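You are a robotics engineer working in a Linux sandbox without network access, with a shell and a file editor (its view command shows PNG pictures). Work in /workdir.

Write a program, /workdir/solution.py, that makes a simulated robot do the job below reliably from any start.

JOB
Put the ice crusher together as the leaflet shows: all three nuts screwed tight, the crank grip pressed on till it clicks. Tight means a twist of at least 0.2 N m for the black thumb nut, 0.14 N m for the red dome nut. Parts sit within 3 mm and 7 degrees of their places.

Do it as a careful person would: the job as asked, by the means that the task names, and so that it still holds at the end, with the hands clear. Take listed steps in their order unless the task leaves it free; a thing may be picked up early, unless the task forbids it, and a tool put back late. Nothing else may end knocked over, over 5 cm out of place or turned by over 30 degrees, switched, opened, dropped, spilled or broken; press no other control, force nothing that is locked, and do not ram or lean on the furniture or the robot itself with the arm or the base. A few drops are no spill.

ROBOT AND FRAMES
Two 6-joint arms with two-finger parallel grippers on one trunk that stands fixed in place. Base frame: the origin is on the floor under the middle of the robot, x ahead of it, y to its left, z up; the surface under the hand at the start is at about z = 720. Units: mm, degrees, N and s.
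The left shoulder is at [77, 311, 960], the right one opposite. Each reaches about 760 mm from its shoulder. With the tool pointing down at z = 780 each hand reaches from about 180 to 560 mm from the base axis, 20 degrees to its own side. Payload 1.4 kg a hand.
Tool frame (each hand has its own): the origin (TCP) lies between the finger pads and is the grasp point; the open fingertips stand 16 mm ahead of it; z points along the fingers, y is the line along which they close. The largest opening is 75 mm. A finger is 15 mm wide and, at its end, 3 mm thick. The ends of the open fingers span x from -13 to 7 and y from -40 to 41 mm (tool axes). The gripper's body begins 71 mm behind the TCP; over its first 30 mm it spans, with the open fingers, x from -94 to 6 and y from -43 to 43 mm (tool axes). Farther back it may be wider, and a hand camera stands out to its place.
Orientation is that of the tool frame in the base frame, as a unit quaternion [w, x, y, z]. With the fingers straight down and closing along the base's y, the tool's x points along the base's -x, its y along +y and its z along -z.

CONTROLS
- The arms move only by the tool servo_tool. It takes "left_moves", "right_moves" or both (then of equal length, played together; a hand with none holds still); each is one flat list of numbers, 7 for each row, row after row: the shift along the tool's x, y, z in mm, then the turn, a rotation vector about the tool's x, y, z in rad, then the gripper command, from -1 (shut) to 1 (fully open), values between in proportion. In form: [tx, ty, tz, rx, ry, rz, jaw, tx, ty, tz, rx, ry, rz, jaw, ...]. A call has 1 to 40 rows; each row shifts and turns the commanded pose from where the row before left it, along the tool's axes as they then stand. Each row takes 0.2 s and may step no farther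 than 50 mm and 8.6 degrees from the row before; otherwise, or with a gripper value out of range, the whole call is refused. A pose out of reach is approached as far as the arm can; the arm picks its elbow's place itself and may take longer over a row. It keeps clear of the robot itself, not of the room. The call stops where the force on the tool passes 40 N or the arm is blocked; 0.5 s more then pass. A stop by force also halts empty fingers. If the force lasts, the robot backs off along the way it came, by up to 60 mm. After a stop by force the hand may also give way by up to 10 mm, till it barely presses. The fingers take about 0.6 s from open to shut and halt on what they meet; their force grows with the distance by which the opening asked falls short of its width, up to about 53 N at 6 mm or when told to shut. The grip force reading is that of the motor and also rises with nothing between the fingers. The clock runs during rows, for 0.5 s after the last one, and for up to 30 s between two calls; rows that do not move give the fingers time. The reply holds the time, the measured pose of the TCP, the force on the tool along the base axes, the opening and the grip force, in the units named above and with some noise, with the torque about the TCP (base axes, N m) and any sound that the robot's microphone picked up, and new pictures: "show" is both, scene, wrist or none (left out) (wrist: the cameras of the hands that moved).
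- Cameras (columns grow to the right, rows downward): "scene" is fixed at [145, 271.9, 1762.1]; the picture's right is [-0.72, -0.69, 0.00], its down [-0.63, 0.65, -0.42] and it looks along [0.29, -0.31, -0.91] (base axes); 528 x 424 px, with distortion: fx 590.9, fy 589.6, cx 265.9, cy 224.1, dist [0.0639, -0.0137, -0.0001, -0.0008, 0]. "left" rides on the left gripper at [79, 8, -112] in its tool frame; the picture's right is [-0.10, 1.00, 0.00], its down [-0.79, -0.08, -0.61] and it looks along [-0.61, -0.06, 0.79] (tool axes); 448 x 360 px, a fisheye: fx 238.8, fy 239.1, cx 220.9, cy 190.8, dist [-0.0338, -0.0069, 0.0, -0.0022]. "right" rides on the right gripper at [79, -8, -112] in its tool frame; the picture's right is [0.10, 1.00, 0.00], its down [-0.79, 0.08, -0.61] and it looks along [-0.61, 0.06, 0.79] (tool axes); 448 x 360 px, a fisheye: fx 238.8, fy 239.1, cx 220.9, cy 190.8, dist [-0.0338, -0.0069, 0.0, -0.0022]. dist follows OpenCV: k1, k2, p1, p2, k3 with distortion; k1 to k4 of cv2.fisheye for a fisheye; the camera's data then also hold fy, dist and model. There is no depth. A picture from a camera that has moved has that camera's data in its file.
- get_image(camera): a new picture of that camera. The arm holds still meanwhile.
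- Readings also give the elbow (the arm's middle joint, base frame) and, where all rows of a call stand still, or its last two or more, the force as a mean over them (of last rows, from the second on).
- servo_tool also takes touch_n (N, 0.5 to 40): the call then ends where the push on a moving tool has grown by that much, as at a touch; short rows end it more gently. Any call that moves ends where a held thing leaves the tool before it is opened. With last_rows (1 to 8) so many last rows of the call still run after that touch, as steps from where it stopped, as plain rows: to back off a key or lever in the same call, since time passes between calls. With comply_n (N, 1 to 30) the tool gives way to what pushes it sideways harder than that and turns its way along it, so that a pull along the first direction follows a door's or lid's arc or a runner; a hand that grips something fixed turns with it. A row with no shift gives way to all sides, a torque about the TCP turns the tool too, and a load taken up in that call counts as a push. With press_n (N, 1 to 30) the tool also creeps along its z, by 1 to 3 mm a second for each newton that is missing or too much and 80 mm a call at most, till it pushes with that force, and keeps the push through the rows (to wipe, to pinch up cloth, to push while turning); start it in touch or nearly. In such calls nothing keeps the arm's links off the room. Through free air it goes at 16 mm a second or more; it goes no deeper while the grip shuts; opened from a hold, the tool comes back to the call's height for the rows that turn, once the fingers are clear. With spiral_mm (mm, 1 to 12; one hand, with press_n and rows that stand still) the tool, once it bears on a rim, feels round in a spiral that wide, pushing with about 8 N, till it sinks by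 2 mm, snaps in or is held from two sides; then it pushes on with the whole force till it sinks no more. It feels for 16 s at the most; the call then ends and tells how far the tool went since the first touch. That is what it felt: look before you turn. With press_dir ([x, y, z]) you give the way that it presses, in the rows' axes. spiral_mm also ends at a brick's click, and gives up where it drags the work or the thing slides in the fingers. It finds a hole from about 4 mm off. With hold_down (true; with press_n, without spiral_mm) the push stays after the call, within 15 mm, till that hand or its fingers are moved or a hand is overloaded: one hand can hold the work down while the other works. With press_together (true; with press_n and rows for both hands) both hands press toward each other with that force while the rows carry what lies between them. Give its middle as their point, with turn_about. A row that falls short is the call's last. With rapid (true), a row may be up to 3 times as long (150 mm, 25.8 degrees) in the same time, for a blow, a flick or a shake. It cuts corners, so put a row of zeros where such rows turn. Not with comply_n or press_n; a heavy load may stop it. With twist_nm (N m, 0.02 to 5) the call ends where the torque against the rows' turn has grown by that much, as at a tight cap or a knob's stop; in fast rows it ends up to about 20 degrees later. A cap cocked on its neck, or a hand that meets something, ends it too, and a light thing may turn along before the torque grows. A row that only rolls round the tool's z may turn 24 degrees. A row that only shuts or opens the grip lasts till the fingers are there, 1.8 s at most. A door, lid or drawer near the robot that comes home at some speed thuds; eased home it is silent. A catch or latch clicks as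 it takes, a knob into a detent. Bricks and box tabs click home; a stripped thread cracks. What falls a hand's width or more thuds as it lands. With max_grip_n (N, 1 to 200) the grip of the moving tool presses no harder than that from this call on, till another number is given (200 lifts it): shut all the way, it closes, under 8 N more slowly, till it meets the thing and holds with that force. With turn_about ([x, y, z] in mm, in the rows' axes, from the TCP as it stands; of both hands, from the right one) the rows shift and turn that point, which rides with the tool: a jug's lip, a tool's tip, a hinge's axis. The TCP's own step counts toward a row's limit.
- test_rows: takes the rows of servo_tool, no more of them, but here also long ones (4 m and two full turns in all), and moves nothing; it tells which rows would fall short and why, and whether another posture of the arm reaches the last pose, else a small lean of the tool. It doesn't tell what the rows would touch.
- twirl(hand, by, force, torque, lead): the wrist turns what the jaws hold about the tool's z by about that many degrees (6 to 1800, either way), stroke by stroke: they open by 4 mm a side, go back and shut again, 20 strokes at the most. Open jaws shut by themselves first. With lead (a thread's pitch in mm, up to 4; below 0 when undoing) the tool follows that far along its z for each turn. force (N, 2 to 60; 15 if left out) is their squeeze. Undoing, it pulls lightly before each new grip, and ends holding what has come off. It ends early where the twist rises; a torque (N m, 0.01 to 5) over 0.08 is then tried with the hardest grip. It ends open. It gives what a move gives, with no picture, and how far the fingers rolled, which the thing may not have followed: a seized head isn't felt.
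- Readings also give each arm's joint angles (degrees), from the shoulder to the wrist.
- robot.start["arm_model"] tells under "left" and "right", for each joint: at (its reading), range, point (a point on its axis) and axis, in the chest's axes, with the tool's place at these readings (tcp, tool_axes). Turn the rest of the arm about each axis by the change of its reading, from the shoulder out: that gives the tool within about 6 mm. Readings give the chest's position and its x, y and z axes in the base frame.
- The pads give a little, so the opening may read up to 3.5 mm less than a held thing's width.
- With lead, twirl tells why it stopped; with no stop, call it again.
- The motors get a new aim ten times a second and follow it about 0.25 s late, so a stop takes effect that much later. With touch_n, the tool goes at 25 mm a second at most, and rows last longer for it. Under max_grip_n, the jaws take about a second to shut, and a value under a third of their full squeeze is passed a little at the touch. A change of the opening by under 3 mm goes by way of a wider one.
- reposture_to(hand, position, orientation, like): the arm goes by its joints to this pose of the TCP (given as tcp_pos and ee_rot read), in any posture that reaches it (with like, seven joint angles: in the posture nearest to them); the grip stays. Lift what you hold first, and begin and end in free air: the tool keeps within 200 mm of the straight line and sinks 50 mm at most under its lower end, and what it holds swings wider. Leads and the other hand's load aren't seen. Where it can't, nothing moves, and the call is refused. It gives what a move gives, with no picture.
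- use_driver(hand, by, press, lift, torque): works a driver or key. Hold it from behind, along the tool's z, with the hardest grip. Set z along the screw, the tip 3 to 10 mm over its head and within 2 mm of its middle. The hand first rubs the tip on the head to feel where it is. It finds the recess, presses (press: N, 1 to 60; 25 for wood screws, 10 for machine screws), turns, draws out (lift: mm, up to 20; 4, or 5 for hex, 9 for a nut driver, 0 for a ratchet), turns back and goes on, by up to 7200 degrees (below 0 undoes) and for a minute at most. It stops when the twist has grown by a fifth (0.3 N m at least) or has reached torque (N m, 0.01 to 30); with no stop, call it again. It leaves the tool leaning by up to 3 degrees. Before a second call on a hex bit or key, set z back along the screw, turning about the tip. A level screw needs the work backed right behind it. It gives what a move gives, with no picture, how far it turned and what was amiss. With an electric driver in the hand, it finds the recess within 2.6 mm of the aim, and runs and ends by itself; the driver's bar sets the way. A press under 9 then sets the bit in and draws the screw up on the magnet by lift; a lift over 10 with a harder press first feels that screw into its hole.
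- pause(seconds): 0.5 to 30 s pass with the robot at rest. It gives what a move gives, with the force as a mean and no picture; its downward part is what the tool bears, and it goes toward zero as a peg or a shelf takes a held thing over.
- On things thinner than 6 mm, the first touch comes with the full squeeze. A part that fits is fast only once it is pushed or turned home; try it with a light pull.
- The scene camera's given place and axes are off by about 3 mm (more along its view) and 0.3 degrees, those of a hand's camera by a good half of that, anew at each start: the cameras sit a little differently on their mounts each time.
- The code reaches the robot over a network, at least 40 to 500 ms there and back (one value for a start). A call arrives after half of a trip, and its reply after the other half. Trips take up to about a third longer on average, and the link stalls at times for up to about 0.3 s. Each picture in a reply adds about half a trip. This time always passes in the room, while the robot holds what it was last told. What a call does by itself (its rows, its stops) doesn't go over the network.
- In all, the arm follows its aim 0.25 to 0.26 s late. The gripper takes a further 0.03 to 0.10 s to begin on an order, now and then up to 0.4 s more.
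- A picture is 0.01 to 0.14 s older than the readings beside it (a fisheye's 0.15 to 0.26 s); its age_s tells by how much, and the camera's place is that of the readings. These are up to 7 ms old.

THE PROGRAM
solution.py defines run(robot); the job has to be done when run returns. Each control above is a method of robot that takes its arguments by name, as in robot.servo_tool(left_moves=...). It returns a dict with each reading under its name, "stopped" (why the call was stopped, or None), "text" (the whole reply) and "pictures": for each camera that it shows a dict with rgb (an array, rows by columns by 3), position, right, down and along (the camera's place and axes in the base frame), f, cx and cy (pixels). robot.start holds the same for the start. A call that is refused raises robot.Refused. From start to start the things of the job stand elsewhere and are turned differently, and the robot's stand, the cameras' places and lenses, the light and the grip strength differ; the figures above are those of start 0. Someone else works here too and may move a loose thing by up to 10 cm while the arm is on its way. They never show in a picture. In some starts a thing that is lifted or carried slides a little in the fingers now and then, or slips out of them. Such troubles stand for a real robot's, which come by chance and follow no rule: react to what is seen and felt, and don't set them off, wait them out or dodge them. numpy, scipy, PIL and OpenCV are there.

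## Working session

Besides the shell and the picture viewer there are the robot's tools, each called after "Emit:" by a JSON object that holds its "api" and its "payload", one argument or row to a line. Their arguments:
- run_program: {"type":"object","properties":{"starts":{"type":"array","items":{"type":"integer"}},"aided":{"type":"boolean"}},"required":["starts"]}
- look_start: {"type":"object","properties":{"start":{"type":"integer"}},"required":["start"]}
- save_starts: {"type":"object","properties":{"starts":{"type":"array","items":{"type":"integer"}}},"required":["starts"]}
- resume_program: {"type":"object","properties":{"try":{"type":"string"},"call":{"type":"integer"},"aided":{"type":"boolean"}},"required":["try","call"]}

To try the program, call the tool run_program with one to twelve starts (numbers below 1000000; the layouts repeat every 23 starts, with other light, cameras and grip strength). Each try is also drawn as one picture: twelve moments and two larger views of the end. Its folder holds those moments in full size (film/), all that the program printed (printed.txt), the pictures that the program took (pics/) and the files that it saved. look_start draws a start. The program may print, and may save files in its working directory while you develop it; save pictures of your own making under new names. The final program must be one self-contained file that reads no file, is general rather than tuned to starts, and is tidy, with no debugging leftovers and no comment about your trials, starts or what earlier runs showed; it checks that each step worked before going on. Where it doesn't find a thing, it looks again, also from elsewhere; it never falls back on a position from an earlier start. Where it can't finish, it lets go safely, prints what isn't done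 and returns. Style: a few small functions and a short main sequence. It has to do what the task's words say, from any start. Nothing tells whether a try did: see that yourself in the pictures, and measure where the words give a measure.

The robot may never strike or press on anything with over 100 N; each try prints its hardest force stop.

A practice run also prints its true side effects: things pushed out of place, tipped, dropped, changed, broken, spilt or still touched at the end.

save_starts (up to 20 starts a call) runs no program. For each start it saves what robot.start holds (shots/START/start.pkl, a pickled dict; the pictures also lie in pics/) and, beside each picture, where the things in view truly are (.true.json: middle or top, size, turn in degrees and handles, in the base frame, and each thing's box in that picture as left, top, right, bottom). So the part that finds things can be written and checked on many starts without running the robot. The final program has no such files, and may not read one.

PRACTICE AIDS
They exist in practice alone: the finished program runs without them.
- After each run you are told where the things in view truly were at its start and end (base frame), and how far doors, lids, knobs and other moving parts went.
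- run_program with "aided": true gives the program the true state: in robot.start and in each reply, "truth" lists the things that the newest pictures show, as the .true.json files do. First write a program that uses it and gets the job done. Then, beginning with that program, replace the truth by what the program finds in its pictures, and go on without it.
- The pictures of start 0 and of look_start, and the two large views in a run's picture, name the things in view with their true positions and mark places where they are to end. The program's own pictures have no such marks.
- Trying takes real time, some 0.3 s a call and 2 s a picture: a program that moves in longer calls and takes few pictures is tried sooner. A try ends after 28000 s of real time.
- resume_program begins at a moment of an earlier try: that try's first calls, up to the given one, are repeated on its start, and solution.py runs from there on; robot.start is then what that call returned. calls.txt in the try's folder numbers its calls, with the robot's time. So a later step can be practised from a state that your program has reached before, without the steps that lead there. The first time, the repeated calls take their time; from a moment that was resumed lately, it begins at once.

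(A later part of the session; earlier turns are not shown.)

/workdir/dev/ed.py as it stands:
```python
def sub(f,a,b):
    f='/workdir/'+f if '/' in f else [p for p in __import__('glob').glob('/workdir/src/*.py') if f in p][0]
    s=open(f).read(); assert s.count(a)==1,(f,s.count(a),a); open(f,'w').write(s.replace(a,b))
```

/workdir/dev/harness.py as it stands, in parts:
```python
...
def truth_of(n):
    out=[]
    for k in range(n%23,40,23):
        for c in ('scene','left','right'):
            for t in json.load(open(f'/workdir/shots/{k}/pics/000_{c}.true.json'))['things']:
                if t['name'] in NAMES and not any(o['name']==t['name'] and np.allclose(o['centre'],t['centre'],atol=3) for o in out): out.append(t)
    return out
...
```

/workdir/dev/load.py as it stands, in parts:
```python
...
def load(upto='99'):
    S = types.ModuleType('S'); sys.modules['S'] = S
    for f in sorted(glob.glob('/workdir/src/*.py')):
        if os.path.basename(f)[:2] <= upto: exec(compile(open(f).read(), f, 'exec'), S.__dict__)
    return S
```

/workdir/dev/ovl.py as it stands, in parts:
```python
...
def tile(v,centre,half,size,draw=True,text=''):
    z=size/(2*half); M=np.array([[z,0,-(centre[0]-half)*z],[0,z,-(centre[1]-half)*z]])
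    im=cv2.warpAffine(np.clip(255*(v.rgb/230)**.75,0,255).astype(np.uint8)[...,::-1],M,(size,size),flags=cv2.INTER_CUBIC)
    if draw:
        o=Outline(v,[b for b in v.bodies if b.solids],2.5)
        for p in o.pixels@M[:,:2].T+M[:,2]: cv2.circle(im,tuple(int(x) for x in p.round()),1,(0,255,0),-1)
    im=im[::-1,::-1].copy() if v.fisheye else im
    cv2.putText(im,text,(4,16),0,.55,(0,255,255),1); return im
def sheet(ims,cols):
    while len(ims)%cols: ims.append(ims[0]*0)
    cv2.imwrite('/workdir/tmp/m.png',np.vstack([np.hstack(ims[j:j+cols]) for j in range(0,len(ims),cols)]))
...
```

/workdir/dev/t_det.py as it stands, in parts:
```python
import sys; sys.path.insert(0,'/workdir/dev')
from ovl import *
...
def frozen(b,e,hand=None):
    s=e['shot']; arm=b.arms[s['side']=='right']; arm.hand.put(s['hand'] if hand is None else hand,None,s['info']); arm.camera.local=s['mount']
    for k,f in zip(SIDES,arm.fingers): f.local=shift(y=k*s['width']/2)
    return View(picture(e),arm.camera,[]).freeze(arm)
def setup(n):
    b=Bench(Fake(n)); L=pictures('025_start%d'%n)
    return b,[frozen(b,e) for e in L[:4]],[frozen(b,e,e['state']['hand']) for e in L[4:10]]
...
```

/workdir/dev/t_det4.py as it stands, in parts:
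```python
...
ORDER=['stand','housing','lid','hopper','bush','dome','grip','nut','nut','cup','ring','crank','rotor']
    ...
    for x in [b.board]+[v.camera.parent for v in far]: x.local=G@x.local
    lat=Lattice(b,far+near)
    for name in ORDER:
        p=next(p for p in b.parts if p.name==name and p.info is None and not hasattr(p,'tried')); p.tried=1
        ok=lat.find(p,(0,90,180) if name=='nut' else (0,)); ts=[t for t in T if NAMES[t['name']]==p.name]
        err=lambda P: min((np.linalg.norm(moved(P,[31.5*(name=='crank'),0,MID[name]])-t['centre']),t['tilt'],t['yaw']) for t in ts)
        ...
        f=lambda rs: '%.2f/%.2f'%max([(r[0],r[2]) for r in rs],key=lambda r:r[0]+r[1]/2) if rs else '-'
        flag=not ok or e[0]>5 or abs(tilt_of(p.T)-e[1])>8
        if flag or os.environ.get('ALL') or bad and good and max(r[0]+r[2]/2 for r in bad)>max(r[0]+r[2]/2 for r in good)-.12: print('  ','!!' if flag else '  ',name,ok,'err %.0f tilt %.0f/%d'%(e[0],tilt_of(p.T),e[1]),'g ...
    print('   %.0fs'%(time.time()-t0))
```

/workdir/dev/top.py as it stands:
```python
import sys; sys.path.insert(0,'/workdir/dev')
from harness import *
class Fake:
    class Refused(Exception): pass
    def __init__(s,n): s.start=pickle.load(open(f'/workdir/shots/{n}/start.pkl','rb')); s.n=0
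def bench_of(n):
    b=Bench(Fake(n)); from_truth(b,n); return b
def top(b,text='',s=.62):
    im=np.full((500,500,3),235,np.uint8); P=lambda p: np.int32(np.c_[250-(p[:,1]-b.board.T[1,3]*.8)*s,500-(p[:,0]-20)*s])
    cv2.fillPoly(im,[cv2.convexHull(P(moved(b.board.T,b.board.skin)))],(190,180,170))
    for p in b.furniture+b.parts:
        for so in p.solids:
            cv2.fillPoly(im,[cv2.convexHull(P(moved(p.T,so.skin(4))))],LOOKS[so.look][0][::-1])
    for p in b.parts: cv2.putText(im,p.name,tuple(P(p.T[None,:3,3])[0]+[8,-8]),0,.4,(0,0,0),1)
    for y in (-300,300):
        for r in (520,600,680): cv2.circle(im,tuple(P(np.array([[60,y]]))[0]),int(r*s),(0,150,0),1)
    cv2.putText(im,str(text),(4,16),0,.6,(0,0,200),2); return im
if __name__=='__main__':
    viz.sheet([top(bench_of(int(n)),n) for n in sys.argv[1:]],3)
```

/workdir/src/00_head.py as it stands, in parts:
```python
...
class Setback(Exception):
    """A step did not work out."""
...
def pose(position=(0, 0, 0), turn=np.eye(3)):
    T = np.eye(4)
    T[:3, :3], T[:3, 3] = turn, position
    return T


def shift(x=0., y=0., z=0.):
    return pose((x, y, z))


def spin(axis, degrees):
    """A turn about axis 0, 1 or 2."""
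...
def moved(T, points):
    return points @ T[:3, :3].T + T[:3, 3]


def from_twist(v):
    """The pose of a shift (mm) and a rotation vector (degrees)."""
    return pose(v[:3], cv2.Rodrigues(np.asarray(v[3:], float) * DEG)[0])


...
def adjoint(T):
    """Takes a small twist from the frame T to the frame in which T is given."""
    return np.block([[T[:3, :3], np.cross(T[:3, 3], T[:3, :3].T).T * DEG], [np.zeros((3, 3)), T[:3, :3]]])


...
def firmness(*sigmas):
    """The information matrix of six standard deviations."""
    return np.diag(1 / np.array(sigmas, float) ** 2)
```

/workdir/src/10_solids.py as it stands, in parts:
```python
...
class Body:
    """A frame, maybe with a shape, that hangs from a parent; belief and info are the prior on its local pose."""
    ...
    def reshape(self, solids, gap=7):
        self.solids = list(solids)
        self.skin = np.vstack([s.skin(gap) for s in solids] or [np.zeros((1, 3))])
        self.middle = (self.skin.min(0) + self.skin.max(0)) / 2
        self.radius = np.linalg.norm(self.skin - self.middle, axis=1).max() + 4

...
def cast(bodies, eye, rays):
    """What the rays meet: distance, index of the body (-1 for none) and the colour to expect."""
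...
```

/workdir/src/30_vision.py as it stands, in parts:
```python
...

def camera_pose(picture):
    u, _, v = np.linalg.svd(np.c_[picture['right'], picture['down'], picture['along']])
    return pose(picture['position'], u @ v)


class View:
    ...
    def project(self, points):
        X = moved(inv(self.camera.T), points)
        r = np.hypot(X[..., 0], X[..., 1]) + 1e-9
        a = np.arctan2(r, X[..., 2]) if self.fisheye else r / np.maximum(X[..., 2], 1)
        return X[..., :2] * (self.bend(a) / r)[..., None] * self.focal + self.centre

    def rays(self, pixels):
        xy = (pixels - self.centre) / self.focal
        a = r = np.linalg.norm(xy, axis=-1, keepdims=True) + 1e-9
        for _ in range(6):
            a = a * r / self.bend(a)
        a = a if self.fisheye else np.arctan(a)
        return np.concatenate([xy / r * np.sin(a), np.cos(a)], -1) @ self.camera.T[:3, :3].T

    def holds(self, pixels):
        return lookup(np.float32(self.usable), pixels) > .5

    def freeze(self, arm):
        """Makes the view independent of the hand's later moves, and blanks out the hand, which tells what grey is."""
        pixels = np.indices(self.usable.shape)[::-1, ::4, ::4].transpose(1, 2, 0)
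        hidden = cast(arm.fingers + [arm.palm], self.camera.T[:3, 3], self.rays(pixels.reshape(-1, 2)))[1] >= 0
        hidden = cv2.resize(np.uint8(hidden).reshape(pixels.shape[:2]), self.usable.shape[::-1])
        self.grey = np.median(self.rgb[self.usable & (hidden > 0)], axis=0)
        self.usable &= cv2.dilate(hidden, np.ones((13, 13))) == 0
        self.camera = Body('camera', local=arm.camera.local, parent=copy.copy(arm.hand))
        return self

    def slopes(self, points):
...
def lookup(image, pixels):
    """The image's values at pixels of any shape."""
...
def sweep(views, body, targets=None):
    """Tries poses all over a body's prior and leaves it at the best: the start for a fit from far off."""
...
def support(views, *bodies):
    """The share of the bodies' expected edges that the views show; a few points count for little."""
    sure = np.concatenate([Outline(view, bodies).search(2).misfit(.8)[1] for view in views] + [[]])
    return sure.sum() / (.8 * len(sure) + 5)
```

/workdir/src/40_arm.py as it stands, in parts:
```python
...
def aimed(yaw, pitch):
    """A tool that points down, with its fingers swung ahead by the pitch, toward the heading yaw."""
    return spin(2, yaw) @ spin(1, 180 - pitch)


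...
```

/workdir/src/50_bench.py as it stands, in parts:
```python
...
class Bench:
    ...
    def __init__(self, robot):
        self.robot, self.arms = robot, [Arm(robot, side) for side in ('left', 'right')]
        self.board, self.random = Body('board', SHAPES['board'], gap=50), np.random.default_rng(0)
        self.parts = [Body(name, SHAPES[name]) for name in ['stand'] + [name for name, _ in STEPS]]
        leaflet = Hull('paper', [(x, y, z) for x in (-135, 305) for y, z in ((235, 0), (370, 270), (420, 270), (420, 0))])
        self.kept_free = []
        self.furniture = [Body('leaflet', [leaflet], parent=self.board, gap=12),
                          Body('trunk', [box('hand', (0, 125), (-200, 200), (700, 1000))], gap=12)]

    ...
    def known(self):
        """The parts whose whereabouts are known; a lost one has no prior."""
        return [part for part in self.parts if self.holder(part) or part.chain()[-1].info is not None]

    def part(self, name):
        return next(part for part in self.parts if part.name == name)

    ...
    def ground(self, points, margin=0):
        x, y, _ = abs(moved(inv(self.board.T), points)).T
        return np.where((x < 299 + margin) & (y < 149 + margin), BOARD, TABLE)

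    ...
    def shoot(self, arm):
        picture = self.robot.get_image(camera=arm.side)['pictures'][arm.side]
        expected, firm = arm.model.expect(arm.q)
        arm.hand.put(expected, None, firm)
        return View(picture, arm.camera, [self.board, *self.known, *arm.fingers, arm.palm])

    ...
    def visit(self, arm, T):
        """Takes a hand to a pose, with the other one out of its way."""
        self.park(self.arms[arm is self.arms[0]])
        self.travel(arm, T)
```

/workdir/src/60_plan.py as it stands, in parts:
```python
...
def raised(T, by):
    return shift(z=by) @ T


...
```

View /workdir/tmp/m.png

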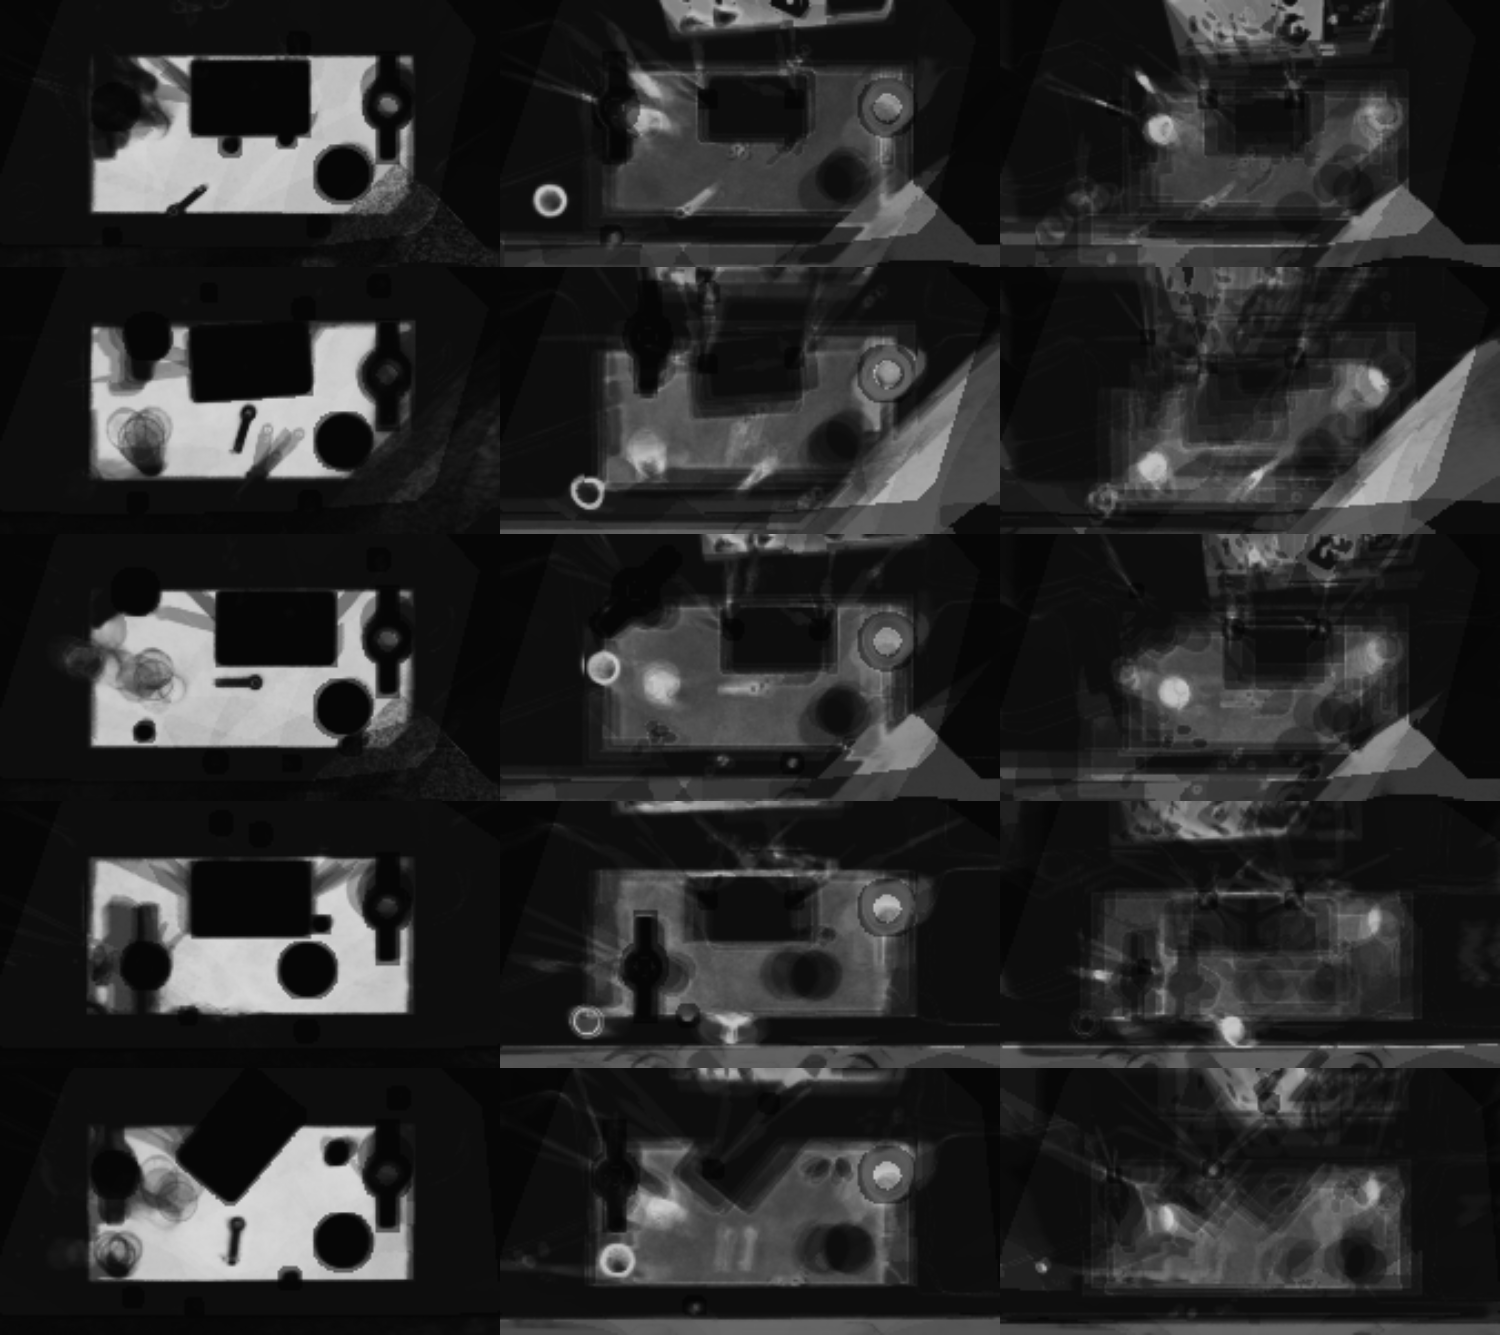

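```bash
cd /workdir; cat > dev/t_trunk.py <<'E'
import sys; sys.path.insert(0,'/workdir/dev')
from t_det import *
ims=[]
for n in (8,6):
    b,far,near=setup(n); T=truth_of(n); t=next(t for t in T if NAMES[t['name']]=='board')
    b.board.put(shift(*t['centre'][:2],720)@spin(2,t['yaw']),None,FLAT)
    for v in far:
        v.bodies=[b.board]; sweep([v],v.camera.parent); fit([v],[v.camera.parent],None,(8,5,3,2))
    for v in far+near:
        pix=np.indices(v.usable.shape)[::-1].transpose(1,2,0).reshape(-1,2).astype(float)
        m=(cast(b.furniture,v.camera.T[:3,3],v.rays(pix))[1]>=0).reshape(v.usable.shape)
        im=np.uint8(np.clip(v.rgb[...,::-1]*1.3,0,255)); im[m^ndimage.binary_erosion(m,iterations=2)]=(0,255,0); im[~v.usable]//=2
        ims.append(cv2.resize(im[::-1,::-1],(310,250)))
sheet(ims,5)
E
python3 dev/t_trunk.py
```

```text
(no output)
```

View /workdir/tmp/m.png

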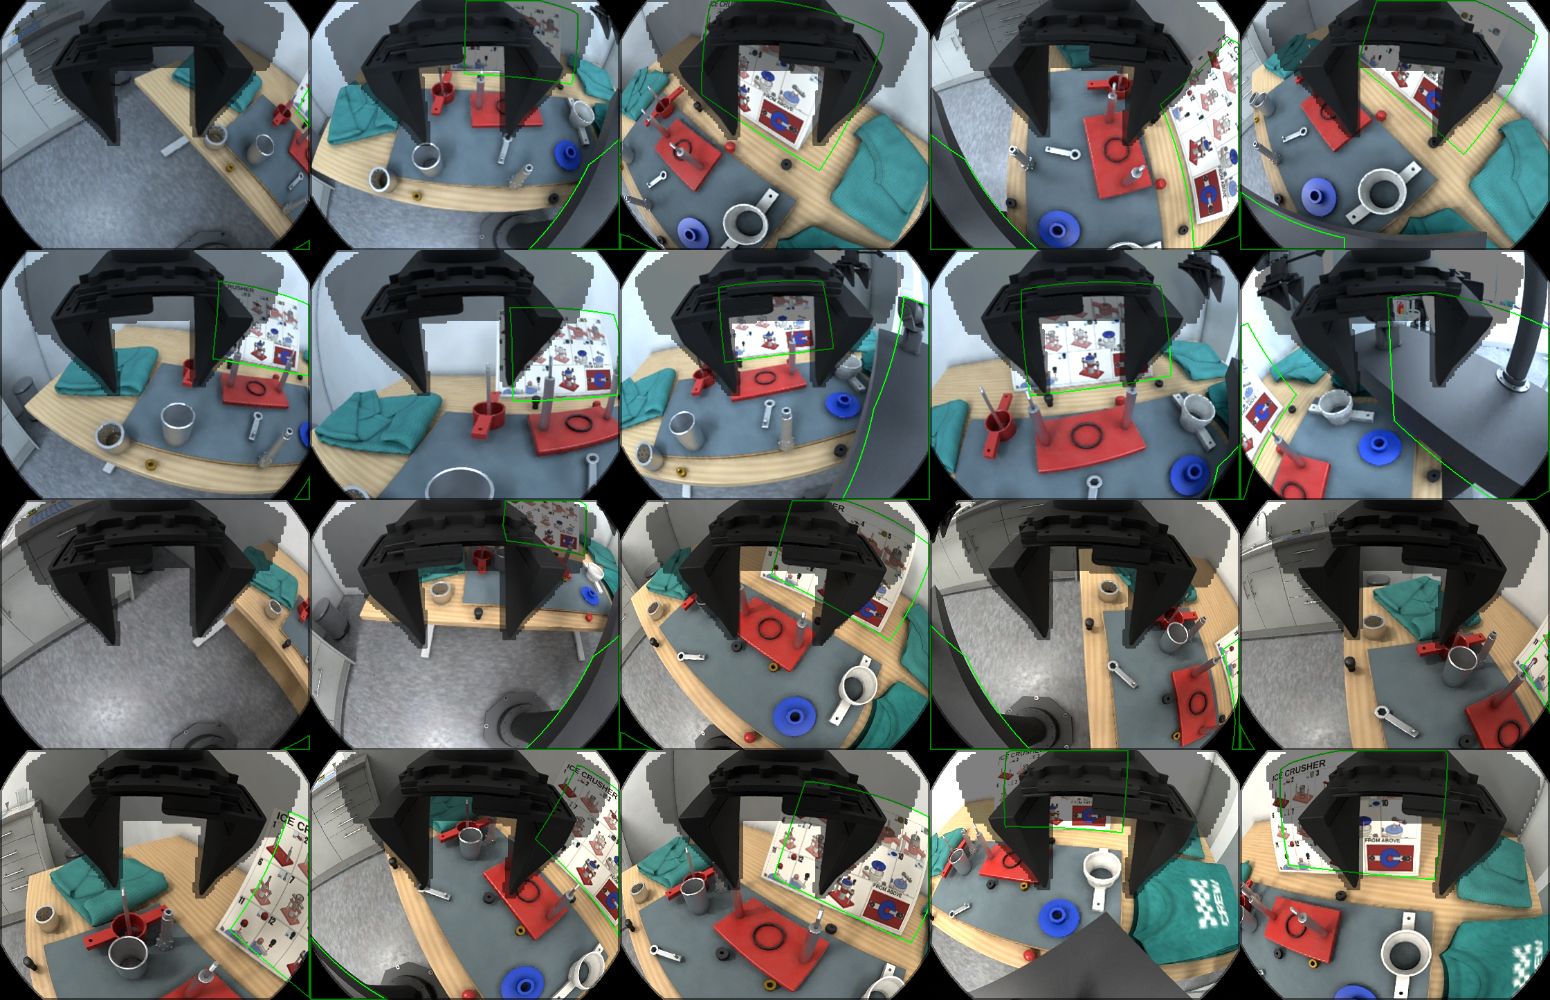

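```bash
cd /workdir; cat > dev/t_trunk2.py <<'E'
import sys; sys.path.insert(0,'/workdir/dev')
from t_det import *
ims=[]
for n,ks in ((8,(4,7,9)),(6,(8,5,1)),(17,(8,4,5))):
    b,far,near=setup(n); V=far+near
    for k in ks:
        v=V[k]; im=cv2.resize(np.uint8(np.clip(v.rgb[...,::-1]*1.8,0,255)),None,fx=1.15,fy=1.15)
        for z,col in ((860,(0,0,255)),(960,(0,255,0))):
            for y in range(-400,401,50):
                for x in (0,60,120):
                    X=moved(inv(v.camera.T),np.array([[x,y,z]]))
                    if X[0,2]>0:
                        p=v.project(np.array([[x,y,z]],float))[0]*1.15; cv2.circle(im,tuple(int(a) for a in p),2,col,-1)
                        if x==120 and y%100==0: cv2.putText(im,str(y),tuple(int(a) for a in p),0,.4,col,1)
        cv2.putText(im,str(v.camera.T[:3,3].round()),(5,15),0,.5,(0,255,255),1); ims.append(im)
sheet(ims,3)
E
python3 dev/t_trunk2.py
```

```text
(no output)
```

View /workdir/tmp/m.png

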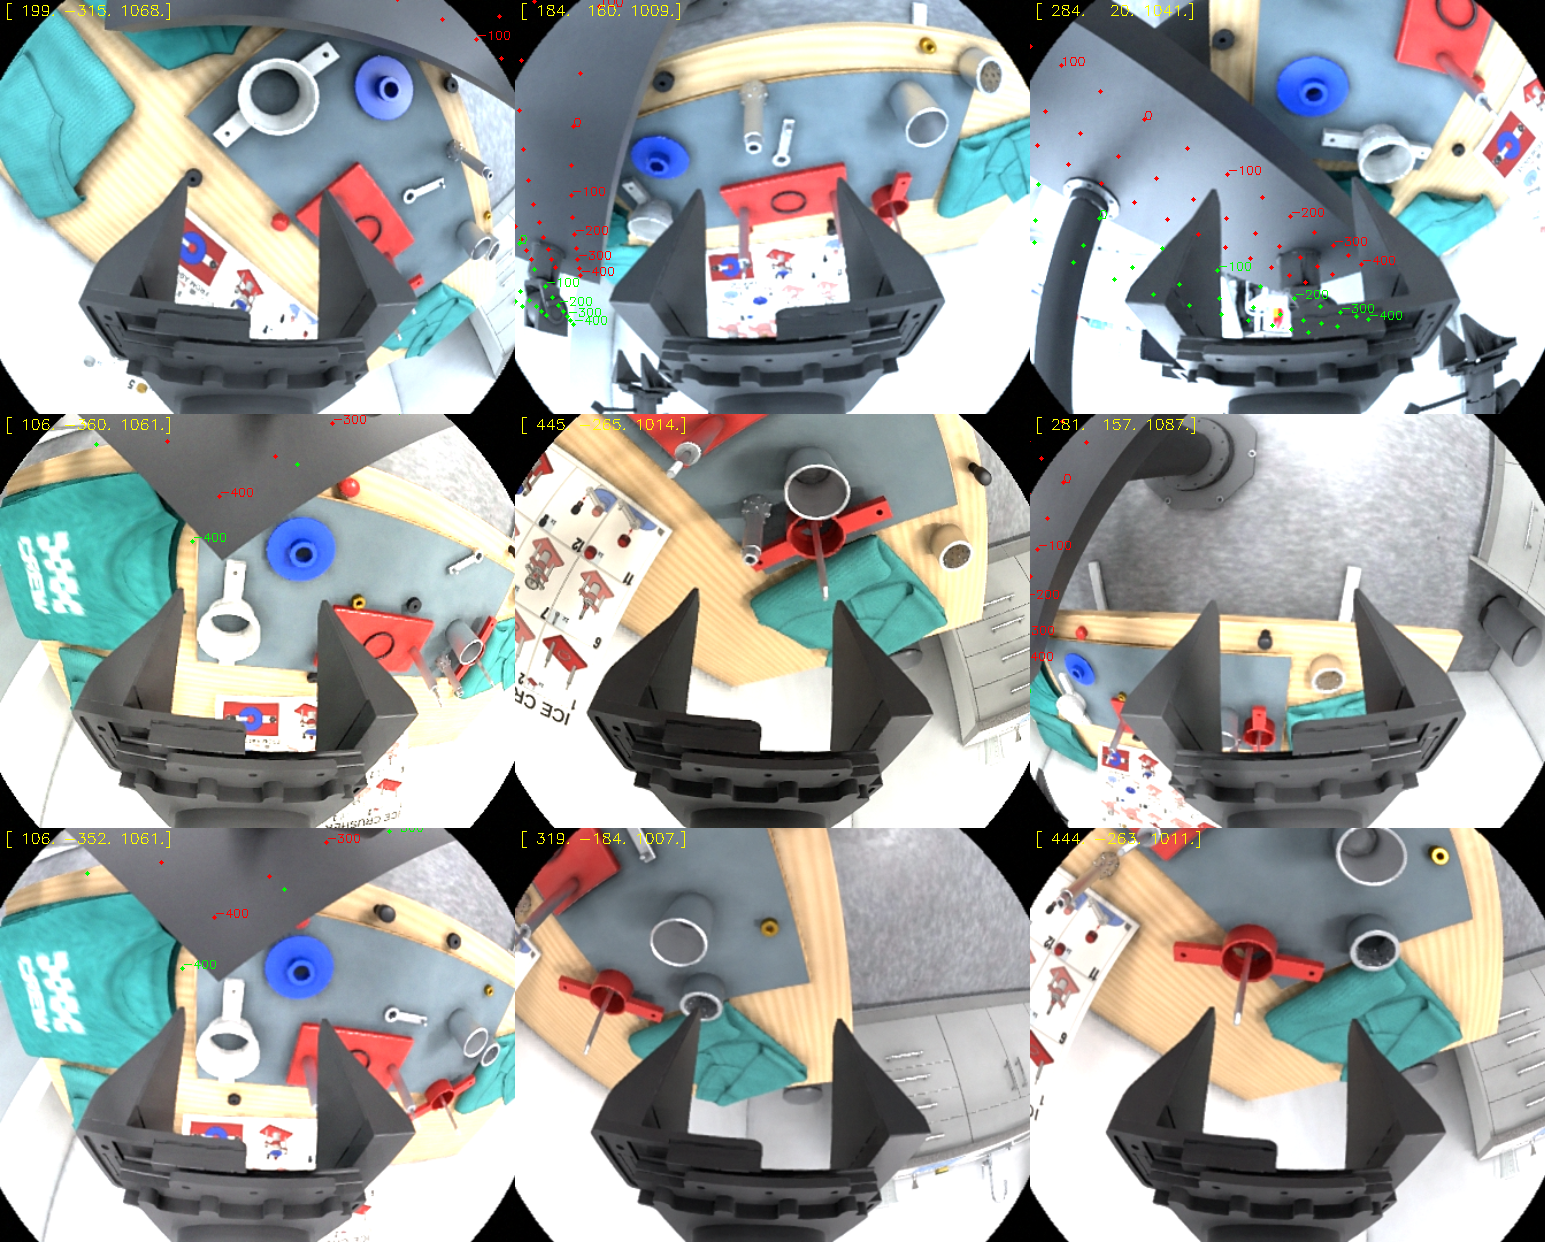

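```bash
cd /workdir; cat > dev/t_trunk3.py <<'E'
import sys; sys.path.insert(0,'/workdir/dev')
from t_det import *
def at(v,px,tile,z):
    r=v.rays((np.array(px,float)-tile)/1.15); e=v.camera.T[:3,3]; return (e+r*(z-e[2])/r[2]).round()
V8=sum(setup(8)[1:],[]); V6=sum(setup(6)[1:],[]); V17=sum(setup(17)[1:],[])
for z in (850,870,890,900,910):
    print(z,'corner',at(V6[8],(223,558),(0,414),z),at(V17[8],(216,981),(0,828),z),'top edge',at(V8[9],(1200,150),(1030,0),z),at(V8[4],(350,12),(0,0),z),at(V8[7],(600,130),(515,0),z),'low edge',at(V8[9],(1260,123),(1030,0),z),at(V8[4],(350,38),(0,0),z),at(V8[7],(632,130),(515,0),z),'pole',at(V8[9],(1090,197),(1030,0),z))
for n in range(23):
    print(n,[(NAMES[t['name']],t['centre'][:2]) for t in truth_of(n) if t['centre'][0]<215])
E
python3 dev/t_trunk3.py; tail -5 runs/025_start4/dev.txt; python3 - <<'E'
import pickle
L=pickle.load(open('/workdir/runs/025_start4/log.pkl','rb'))
for e in L[-3:]: print(e['call'],e['rep']['text'][-900:])
E
```

```text
850 corner [ 163. -434.  850.] [ 163. -438.  850.] top edge [118. -64. 850.] [ 145. -238.  850.] [142.  -6. 850.] low edge [181. -80. 850.] [ 169. -237.  850.] [169.   5. 850.] pole [-59.   3. 850.]
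870 corner [ 157. -427.  870.] [ 157. -430.  870.] top edge [135. -55. 870.] [ 150. -246.  870.] [147.  15. 870.] low edge [192. -70. 870.] [ 172. -244.  870.] [171.  25. 870.] pole [-23.   5. 870.]
890 corner [ 152. -420.  890.] [ 152. -422.  890.] top edge [153. -46. 890.] [ 155. -253.  890.] [153.  36. 890.] low edge [203. -59. 890.] [ 175. -251.  890.] [173.  44. 890.] pole [ 13.   7. 890.]
900 corner [ 149. -416.  900.] [ 149. -418.  900.] top edge [161. -42. 900.] [ 158. -256.  900.] [155.  46. 900.] low edge [208. -54. 900.] [ 176. -255.  900.] [174.  54. 900.] pole [ 31.   8. 900.]
910 corner [ 147. -413.  910.] [ 147. -414.  910.] top edge [170. -37. 910.] [ 160. -260.  910.] [158.  57. 910.] low edge [214. -49. 910.] [ 177. -259.  910.] [175.  64. 910.] pole [ 49.   9. 910.]
0 []
1 []
2 []
3 [('dome', [178.0, -371.0])]
4 [('ring', [203.0, 279.0]), ('nut', [187.0, -95.0]), ('nut', [208.0, 43.0]), ('dome', [189.0, -228.0]), ('grip', [203.0, 119.0])]
5 []
6 [('dome', [210.0, -290.0])]
7 [('grip', [195.0, -265.0])]
8 [('lid', [210.0, -140.0]), ('nut', [173.0, -20.0])]
9 []
10 []
11 []
12 []
13 []
14 []
15 []
16 []
17 [('dome', [188.0, -351.0])]
18 []
19 []
20 []
21 []
22 []
  look c27 t53 look_over l
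  look c30 t58 look_over l
  look c33 t64 look_over l
  look c36 t68 look_over l
  ! follow c37 left hand out of reach, approached as far as the arm can: row 7 (row 7: the arm would meet the robot's body; s
get_image 
servo_tool time_s: 71.6
left_tcp_pos: [222.5, 6.6, 809.5]
left_ee_rot: [0.031, 0.466, 0.884, -0.024]
left_contact_force: [0.5, -0.7, 1.7]
left_moment: [0.06, 0.03, -0.07]
left_width: 74.9
left_grip_force: 0.0
left_joint angles: [60.2, 29.3, 0.0, 107.6, 38.6, 89.6, 4.7]
left_elbow: [136.4, 172.3, 1187.7]
left hand out of reach, approached as far as the arm can: row 7 (row 7: the arm would meet the robot's body; short by 13.0 mm and 2.0 degrees)
right_tcp_pos: [249.3, -473.8, 998.6]
right_ee_rot: [0.011, 0.317, 0.948, 0.001]
right_contact_force: [-0.5, -0.8, 0.4]
right_moment: [-0.01, 0.01, 0.04]
right_width: 74.8
right_grip_force: 0.0
right_joint angles: [-42.1, 5.3, 0.0, 94.6, 78.9, 89.4, -5.1]
right_elbow: [91.3, -333.5, 1223.7]
left joints allow a turn about the tool's z of: [0.0, -110.0]
chest position: [-0.0, 0.1, 960.1]
chest axes: [[1.0, 0.0, 0.0], [0.0, 1.0, 0.0], [0.0, 0.0, 1.0]]
reposture_to time_s: 72.7
left_tcp_pos: [223.8, 5.1, 809.5]
left_ee_rot: [0.034, 0.465, 0.884, -0.026]
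left_contact_force: [-0.9, -0.4, -0.1]
left_moment: [-0.02, 0.0, 0.01]
left_width: 74.9
left_grip_force: 0.0
left_joint angles: [60.2, 29.3, 0.0, 107.6, 38.3, 89.6, 4.6]
left_elbow: [134.8, 168.2, 1190.0]
right_tcp_pos: [249.4, -473.7, 998.6]
right_ee_rot: [0.011, 0.317, 0.948, 0.001]
right_contact_force: [-0.5, -0.1, -0.2]
right_moment: [0.01, 0.01, 0.04]
right_width: 74.8
right_grip_force: 0.1
right_joint angles: [-42.1, 5.3, 0.0, 94.6, 78.9, 89.4, -5.1]
right_elbow: [91.3, -333.5, 1223.7]
chest position: [-0.0, 0.1, 960.1]
chest axes: [[1.0, 0.0, 0.0], [0.0, 1.0, 0.0], [0.0, 0.0, 1.0]]
```

```bash
cd /workdir; python3 - <<'E'
import sys; sys.path.insert(0,'dev')
from ed import sub
sub('50_','''for x in (-135, 305) for y, z''','''for x in (-215, 305) for y, z''')
sub('50_','''Body('trunk', [box('hand', (0, 125), (-200, 200), (700, 1000))], gap=12)]''','''Body('chest', [box('hand', (0, 166), (-433, 433), (777, 903))], gap=12)]''')
sub('30_','''    def freeze(self, arm):
        """Makes the view independent of the hand's later moves, and blanks out the hand, which tells what grey is."""
        pixels = np.indices(self.usable.shape)[::-1, ::4, ::4].transpose(1, 2, 0)
        hidden = cast(arm.fingers + [arm.palm], self.camera.T[:3, 3], self.rays(pixels.reshape(-1, 2)))[1] >= 0
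        hidden = cv2.resize(np.uint8(hidden).reshape(pixels.shape[:2]), self.usable.shape[::-1])
        self.grey = np.median(self.rgb[self.usable & (hidden > 0)], axis=0)
        self.usable &= cv2.dilate(hidden, np.ones((13, 13))) == 0
        self.camera = Body('camera', local=arm.camera.local, parent=copy.copy(arm.hand))
        return self
''','''    def covered(self, bodies, margin):
        """The pixels that these bodies cover, or come so near to."""
        pixels = np.indices(self.usable.shape)[::-1, 1::3, 1::3].transpose(1, 2, 0)
        hit = cast(bodies, self.camera.T[:3, 3], self.rays(pixels.reshape(-1, 2)))[1] >= 0
        hit = cv2.resize(np.uint8(hit).reshape(pixels.shape[:2]), self.usable.shape[::-1])
        return ndimage.maximum_filter(hit, 2 * margin + 1) > 0

    def freeze(self, arm, chest):
        """Makes the view independent of the hand's later moves, and blanks out the robot; its fingers tell what grey is."""
        grey = np.median(self.rgb[self.usable & self.covered(arm.fingers, 0)], axis=0)
        self.materials = materials(cv2.GaussianBlur(self.rgb, (0, 0), .7) * grey.mean() / grey)
        self.usable &= ~self.covered([*arm.fingers, arm.palm, chest], 6)
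        self.camera = Body('camera', local=arm.camera.local, parent=copy.copy(arm.hand))
        return self
''')
sub('30_','''def camera_pose(picture):''','''# Each material's log of red over green, of blue over green and of brightness; and their spreads.
TINTS = {'mat': (-.11, .05, 4.5, .035, .035, .25), 'wood': (.17, -.26, 4.9, .06, .07, .35),
         'red': (.9, -.03, 4.1, .25, .1, .5), 'blue': (-.5, .85, 4.2, .3, .25, .5),
         'brass': (.2, -.75, 4.2, .12, .22, .4), 'white': (0, -.02, 5.2, .04, .04, .2),
         'black': (0, 0, 3.7, .09, .11, .28), 'steel': (.02, 0, 4.6, .09, .06, .35)}


def materials(rgb):
    """For each material a map of the log of its likelihood."""
    r, g, b = np.log(rgb + 10).transpose(2, 0, 1)
    tint = np.dstack([r - g, b - g, (r + g + b) / 3])
    like = {look: np.exp(-.5 * (((tint - t[:3]) / t[3:]) ** 2).sum(2)) for look, t in TINTS.items()}
    rival = {look: .1 + 2 * (like['mat'] + like['wood']) * (look not in ('mat', 'wood')) for look in TINTS}
    return {look: np.float32(np.log(like[look] / (like[look] + rival[look]) + .05)) for look in TINTS}


def camera_pose(picture):''')
sub('50_','''        self.furniture = [Body('leaflet', [leaflet], parent=self.board, gap=12),
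                          Body('chest', [box('hand', (0, 166), (-433, 433), (777, 903))], gap=12)]''','''        self.chest = Body('chest', [box('hand', (0, 166), (-433, 433), (777, 903))], gap=12)
        self.furniture = [self.chest, Body('leaflet', [leaflet], parent=self.board, gap=12)]''')
sub('dev/t_det.py','.freeze(arm)','.freeze(arm,b.chest)')
E
cat > src/80_find.py <<'E'
# ---------------------------------------------------------------- finding things

LAYERS = np.array([3, 7, 11, 15, 20, 26, 32, 38, 48, 58, 68, 82, 96, 112])
WINGED = ('board', 'stand', 'housing', 'hopper', 'crank')
EASIEST_FIRST = ('stand', 'housing', 'lid', 'hopper', 'bush', 'dome', 'grip', 'nut', 'nut', 'ring', 'cup', 'crank', 'rotor')


class Lattice:
    """Points over the table, and how well some views agree on a material at them, apart from the known parts."""

    def __init__(self, bench, views, half=(470, 240), step=4):
        self.views, self.frame, self.step, self.maps = views, bench.board.T, step, {}
        self.floor = moved(self.frame, np.mgrid[-half[0]:half[0]:step, -half[1]:half[1]:step, :1][..., 0].transpose(1, 2, 0))
        self.floor[..., 2] = bench.ground(self.floor.reshape(-1, 3)).reshape(self.floor.shape[:2])
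        self.shown = [np.float32(view.usable & ~view.covered(bench.known, 1)) for view in views]
        self.table = (self.agreement('wood', 0) > .4).sum(0) > 15 if bench.board.info is not None else True

    def agreement(self, look, layer):
        if (look, layer) not in self.maps:
            total, count = np.log(.1), 1
            for view, shown in zip(self.views, self.shown):
                pixels = view.project(self.floor + LAYERS[layer] * UP)
                weight = 2 * lookup(shown, pixels)
                total, count = total + weight * lookup(view.materials[look], pixels), count + weight
            self.maps[look, layer] = np.exp(total / count)
        return self.maps[look, layer]

    def match(self, skins, turn):
        """For each place: how much better a body, so turned, agrees with the views than the space around it does."""
        skins = [(look, moved(turn, skin)) for look, skin in skins]
        reach, score = int(max(abs(skin[:, :2]).max() for _, skin in skins) / self.step) + 5, 0
        shapes = {look: np.zeros((len(LAYERS), 2 * reach + 1, 2 * reach + 1), bool) for look, _ in skins}
        for look, skin in skins:
            i, j = (skin[:, :2] / self.step + reach).round().astype(int).T
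            shapes[look][abs(skin[:, 2:] - LAYERS).argmin(1), i, j] = True
        solid = np.any(list(shapes.values()), axis=0)
        halo = ndimage.maximum_filter(solid, (1, 7, 7)) & ~ndimage.maximum_filter(solid, 3)
        for look, shape in shapes.items():
            for k in np.flatnonzero(shape.any((1, 2))):
                kernel = shape[k] - halo[k] * min(shape[k].sum() / halo[k].sum().clip(1), 1.)
                score = score + cv2.filter2D(self.agreement(look, k), -1, kernel, borderType=cv2.BORDER_REPLICATE)
        return score / solid.sum()

    def candidates(self, body, tilt, count):
        """The likeliest poses of a body whose axis is tilted so far, each with its score."""
        skins = [(s.look, s.skin(self.step * .7)) for s in body.solids if s.look in TINTS]
        lying = spin(1, tilt) @ shift(*-body.middle)
        lying = raised(lying, -moved(lying, body.skin)[:, 2].min())
        yaws = range(0, 360 if body.name == 'crank' or tilt == 90 else 180 if body.name in WINGED else 1, 20 if tilt else 6)
        turns = [spin(2, yaw) @ lying for yaw in yaws]
        scores = np.array([self.match(skins, turn) for turn in turns])
        best = scores.max(0) * (np.maximum.accumulate(np.atleast_1d(self.table)))
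        peaks = sorted(np.argwhere(best == ndimage.maximum_filter(best, 9)), key=lambda cell: -best[tuple(cell)])
        return [(best[i, j], pose(self.floor[i, j], self.frame[:3, :3]) @ turns[scores[:, i, j].argmax()])
                for i, j in peaks[:count]]


def leanings(bench, part, T):
    """The ways in which a part at about this pose may rest: flat, or leaning on the board's edge."""
    skin = moved(T, part.skin)
    out = moved(inv(bench.board.T), skin.mean(0))[:2] / [299, 149]
    axis = bench.board.T[:3, :3] @ np.cross(UP, np.r_[np.sign(out) * (abs(out) == abs(out).max()), 0])
    for lean in (0, 12, 24) if np.ptp(bench.ground(skin)) and part.name != 'stand' else (0,):
        leant = from_twist(np.r_[skin.mean(0), lean * axis]) @ shift(*-skin.mean(0)) @ T
        points = moved(leant, part.skin)
        yield raised(leant, (bench.ground(points) - points[:, 2]).max())


def verify(bench, views, part, T):
    """Fits a part to the nearest views from a first guess; gives its support and its pose."""
    middle = moved(T, part.middle)
    views = [view for view in views if view.holds(view.project(middle[None]))[0]]
    views = sorted(views, key=lambda view: np.linalg.norm(view.camera.T[:3, 3] - middle))[:4]
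    own = adjoint(inv(T) @ shift(*middle))
    part.put(T, None, np.linalg.inv(own @ np.diag([4, 4, 1, 3, 3, 6]) ** 2 @ own.T))
    for view in views:
        view.bodies = [bench.board, *bench.known]
    fit(views, [part], [part], (5, 3, 2))
    return support(views, part), part.local


def detect(bench, views, part, tilts):
    """Looks for a part, with its axis at one of these tilts; tells whether it is found."""
    lattice = Lattice(bench, views)
    guesses = [guess for tilt in tilts for guess in lattice.candidates(part, tilt, 8 // len(tilts) + 1)]
    least = .35 * max(score for score, _ in guesses)
    results = [(*verify(bench, views, part, trial), score)
               for score, T in guesses if score >= least for trial in leanings(bench, part, T)]
    bench.results = results
    found, T, _ = max(results, key=lambda result: result[0] + result[2] / 2, default=(0, part.T, 0))
    bench.lay(part, T) if found > SURE else part.put(T)
    return found > SURE


def overview(bench):
    """Views from high up, which need nothing to be known."""
    views = []
    for arm in bench.arms:
        for turn, reach in ((15, 270), (-35, 340)):
            bench.visit(arm, arm.model.shoulder @ spin(2, turn * arm.sign) @ shift(reach, 0, 15) @ aimed(0, 0))
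            view = bench.shoot(arm)
            fit([view], [arm.camera], arm.fingers, (4, 2))
            views.append(view.freeze(arm, bench.chest))
    return views


def find_board(bench, views):
    """Finds the board, and by it the true poses from which the views were taken."""
    bench.board.put(shift(430, 0, TABLE) @ spin(2, -90))
    T = Lattice(bench, views, (750, 380), 8).candidates(bench.board, 0, 1)[0][1]
    T = pose((*T[:2, 3], TABLE), T[:3, :3]) @ spin(2, 180 * (T[:2, 1] @ T[:2, 3] < 0))
    print(T[:2,3])
    free, results = [bench.board] + [view.camera.parent for view in views], []
    for along in (0, -35, 35, -70, 70):
        bench.board.put(T @ shift(along), None, firmness(40, 40, .05, .05, .05, 8))
        for view, hand in zip(views, free[1:]):
            view.bodies, hand.local = [bench.board], hand.belief
        for reaches in ((12, 8, 5), (8, 5, 3, 2)):
            for view, hand in zip(views, free[1:]):
                sweep([view], hand)
            fit(views, free, None, reaches)
        results.append((support(views, bench.board), [body.local for body in free]))
    found, poses = max(results, key=lambda result: result[0])
    for body, local in zip(free, poses):
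        body.local = local
    if found < .3:
        raise Setback('the board is nowhere to be seen')
    return [round(r[0], 2) for r in results]
E
python3 - <<'E'
import sys; sys.path.insert(0,'/workdir/dev')
from ed import sub
sub('dev/t_det4.py',"    lat=Lattice(b,far+near)\n    for name in ORDER","    for name in EASIEST_FIRST")
sub('dev/t_det4.py',"ok=lat.find(p,(0,90,180) if name=='nut' else (0,));","ok=detect(b,far+near,p,(0,90,180) if name=='nut' else (0,)); lat=b;")
sub('dev/t_det4.py',"flag=not ok or e[0]>5","flag=not ok or e[0]>6")
sub('dev/t_det4.py',"for r in good)-.12","for r in good)-(.05 if name=='nut' else .15)")
E
cd /workdir; (python3 dev/t_det4.py 4 5 6 8 11 14 > tmp/a.txt &  python3 dev/t_det4.py 16 17 19 22 25 38 > tmp/b.txt; wait); cat tmp/a.txt tmp/b.txt | sed 's/np.float64//g'
```

```text
[386.  14.]
[(0.48), (0.48), (0.44), (0.32), (0.42)]
== 4 board [ 0. -1.] 0.4
   33s
[410.  14.]
[(0.66), (0.6), (0.66), (0.47), (0.58)]
== 5 board [ 2. -3.] 0.1
      nut True err 1 tilt 0/0 good 0.72/0.21 bad 0.66/0.27 13
   40s
[ 426. -330.]
[(0.66), (0.53), (0.64), (0.5), (0.56)]
== 6 board [-5. -0.] -0.5
   !! crank True err 4 tilt 9/0 good 0.85/0.35 bad 0.76/0.35 13
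   37s
[426. -34.]
[(0.41), (0.39), (0.47), (0.35), (0.5)]
== 8 board [-1.  1.] 0.4
      nut True err 1 tilt 0/0 good 0.57/0.33 bad 0.51/0.38 9
   38s
[522.  -2.]
[(0.56), (0.56), (0.52), (0.41), (0.44)]
== 11 board [-4. -4.] -0.5
   35s
[418.  14.]
[(0.63), (0.66), (0.58), (0.5), (0.51)]
== 14 board [ 2. -2.] -1.2
   !! nut True err 5 tilt 0/90 good 0.49/0.27 bad 0.60/0.20 9
   35s
[418.  22.]
[(0.6), (0.45), (0.56), (0.42), (0.47)]
== 16 board [ 3. -2.] -0.9
   36s
[ 418. -330.]
[(0.61), (0.61), (0.6), (0.49), (0.49)]
== 17 board [3. 1.] 0.1
   !! dome True err 2 tilt 11/0 good 0.54/0.30 bad - 3
   !! rotor True err 88 tilt 0/0 good - bad 0.18/0.11 11
   34s
[514.   6.]
[(0.48), (0.45), (0.47), (0.37), (0.45)]
== 19 board [-1. -2.] -0.6
   28s
[410.   6.]
[(0.53), (0.53), (0.48), (0.41), (0.39)]
== 22 board [ 3. -2.] 0.8
   37s
[418.  14.]
[(0.61), (0.53), (0.59), (0.42), (0.53)]
== 25 board [ 3. -1.] -0.1
   35s
[514.  14.]
[(0.48), (0.44), (0.45), (0.42), (0.45)]
== 38 board [-3. -0.] -0.5
      grip True err 1 tilt 0/0 good 0.61/0.19 bad 0.43/0.31 8
   33s
```

```bash
cd /workdir; cat > dev/t_det6.py <<'E'
import sys; sys.path.insert(0,'/workdir/dev')
from t_det import *
b,far,near=setup(8); b.board.put(shift(430,0,720)@spin(2,-90)); lat=Lattice(b,far,(750,380),8)
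ims=[cv2.resize(np.uint8(255*lat.agreement('mat',k)).T[::-1],(750,380)) for k in (0,1)]
t=next(t for t in truth_of(8) if NAMES[t['name']]=='board'); P=moved(inv(lat.frame)@shift(*t['centre'])@spin(2,t['yaw']),np.array([(-300,-150,0),(300,-150,0),(300,150,0),(-300,150,0)]))
cv2.polylines(ims[0],[np.int32(np.c_[375+P[:,0]/2,190-P[:,1]/2])],True,255)
top=cv2.cvtColor(np.hstack(ims),cv2.COLOR_GRAY2BGR)
b,far,near=setup(17); t=next(t for t in truth_of(17) if NAMES[t['name']]=='rotor'); print(t); c=np.array(t['centre'])
ims=[tile(v,v.project(c),50,300,False) for v in near[:5]]
ims2=[tile(v,v.project(c),50,300,False) for v in near[5:]+far]
cv2.imwrite('tmp/m.png',np.vstack([top,np.hstack(ims),np.hstack(ims2)]))
E
python3 dev/t_det6.py
```

```text
{'name': 'toothed rotor', 'centre': [546.0, -465.0, 769.0], 'size': [34.0, 34.0, 98.0], 'yaw': 17.0, 'tilt': 0, 'foot_top_z': [720.0, 818.0], 'box': [224, 213, 238, 252]}
```

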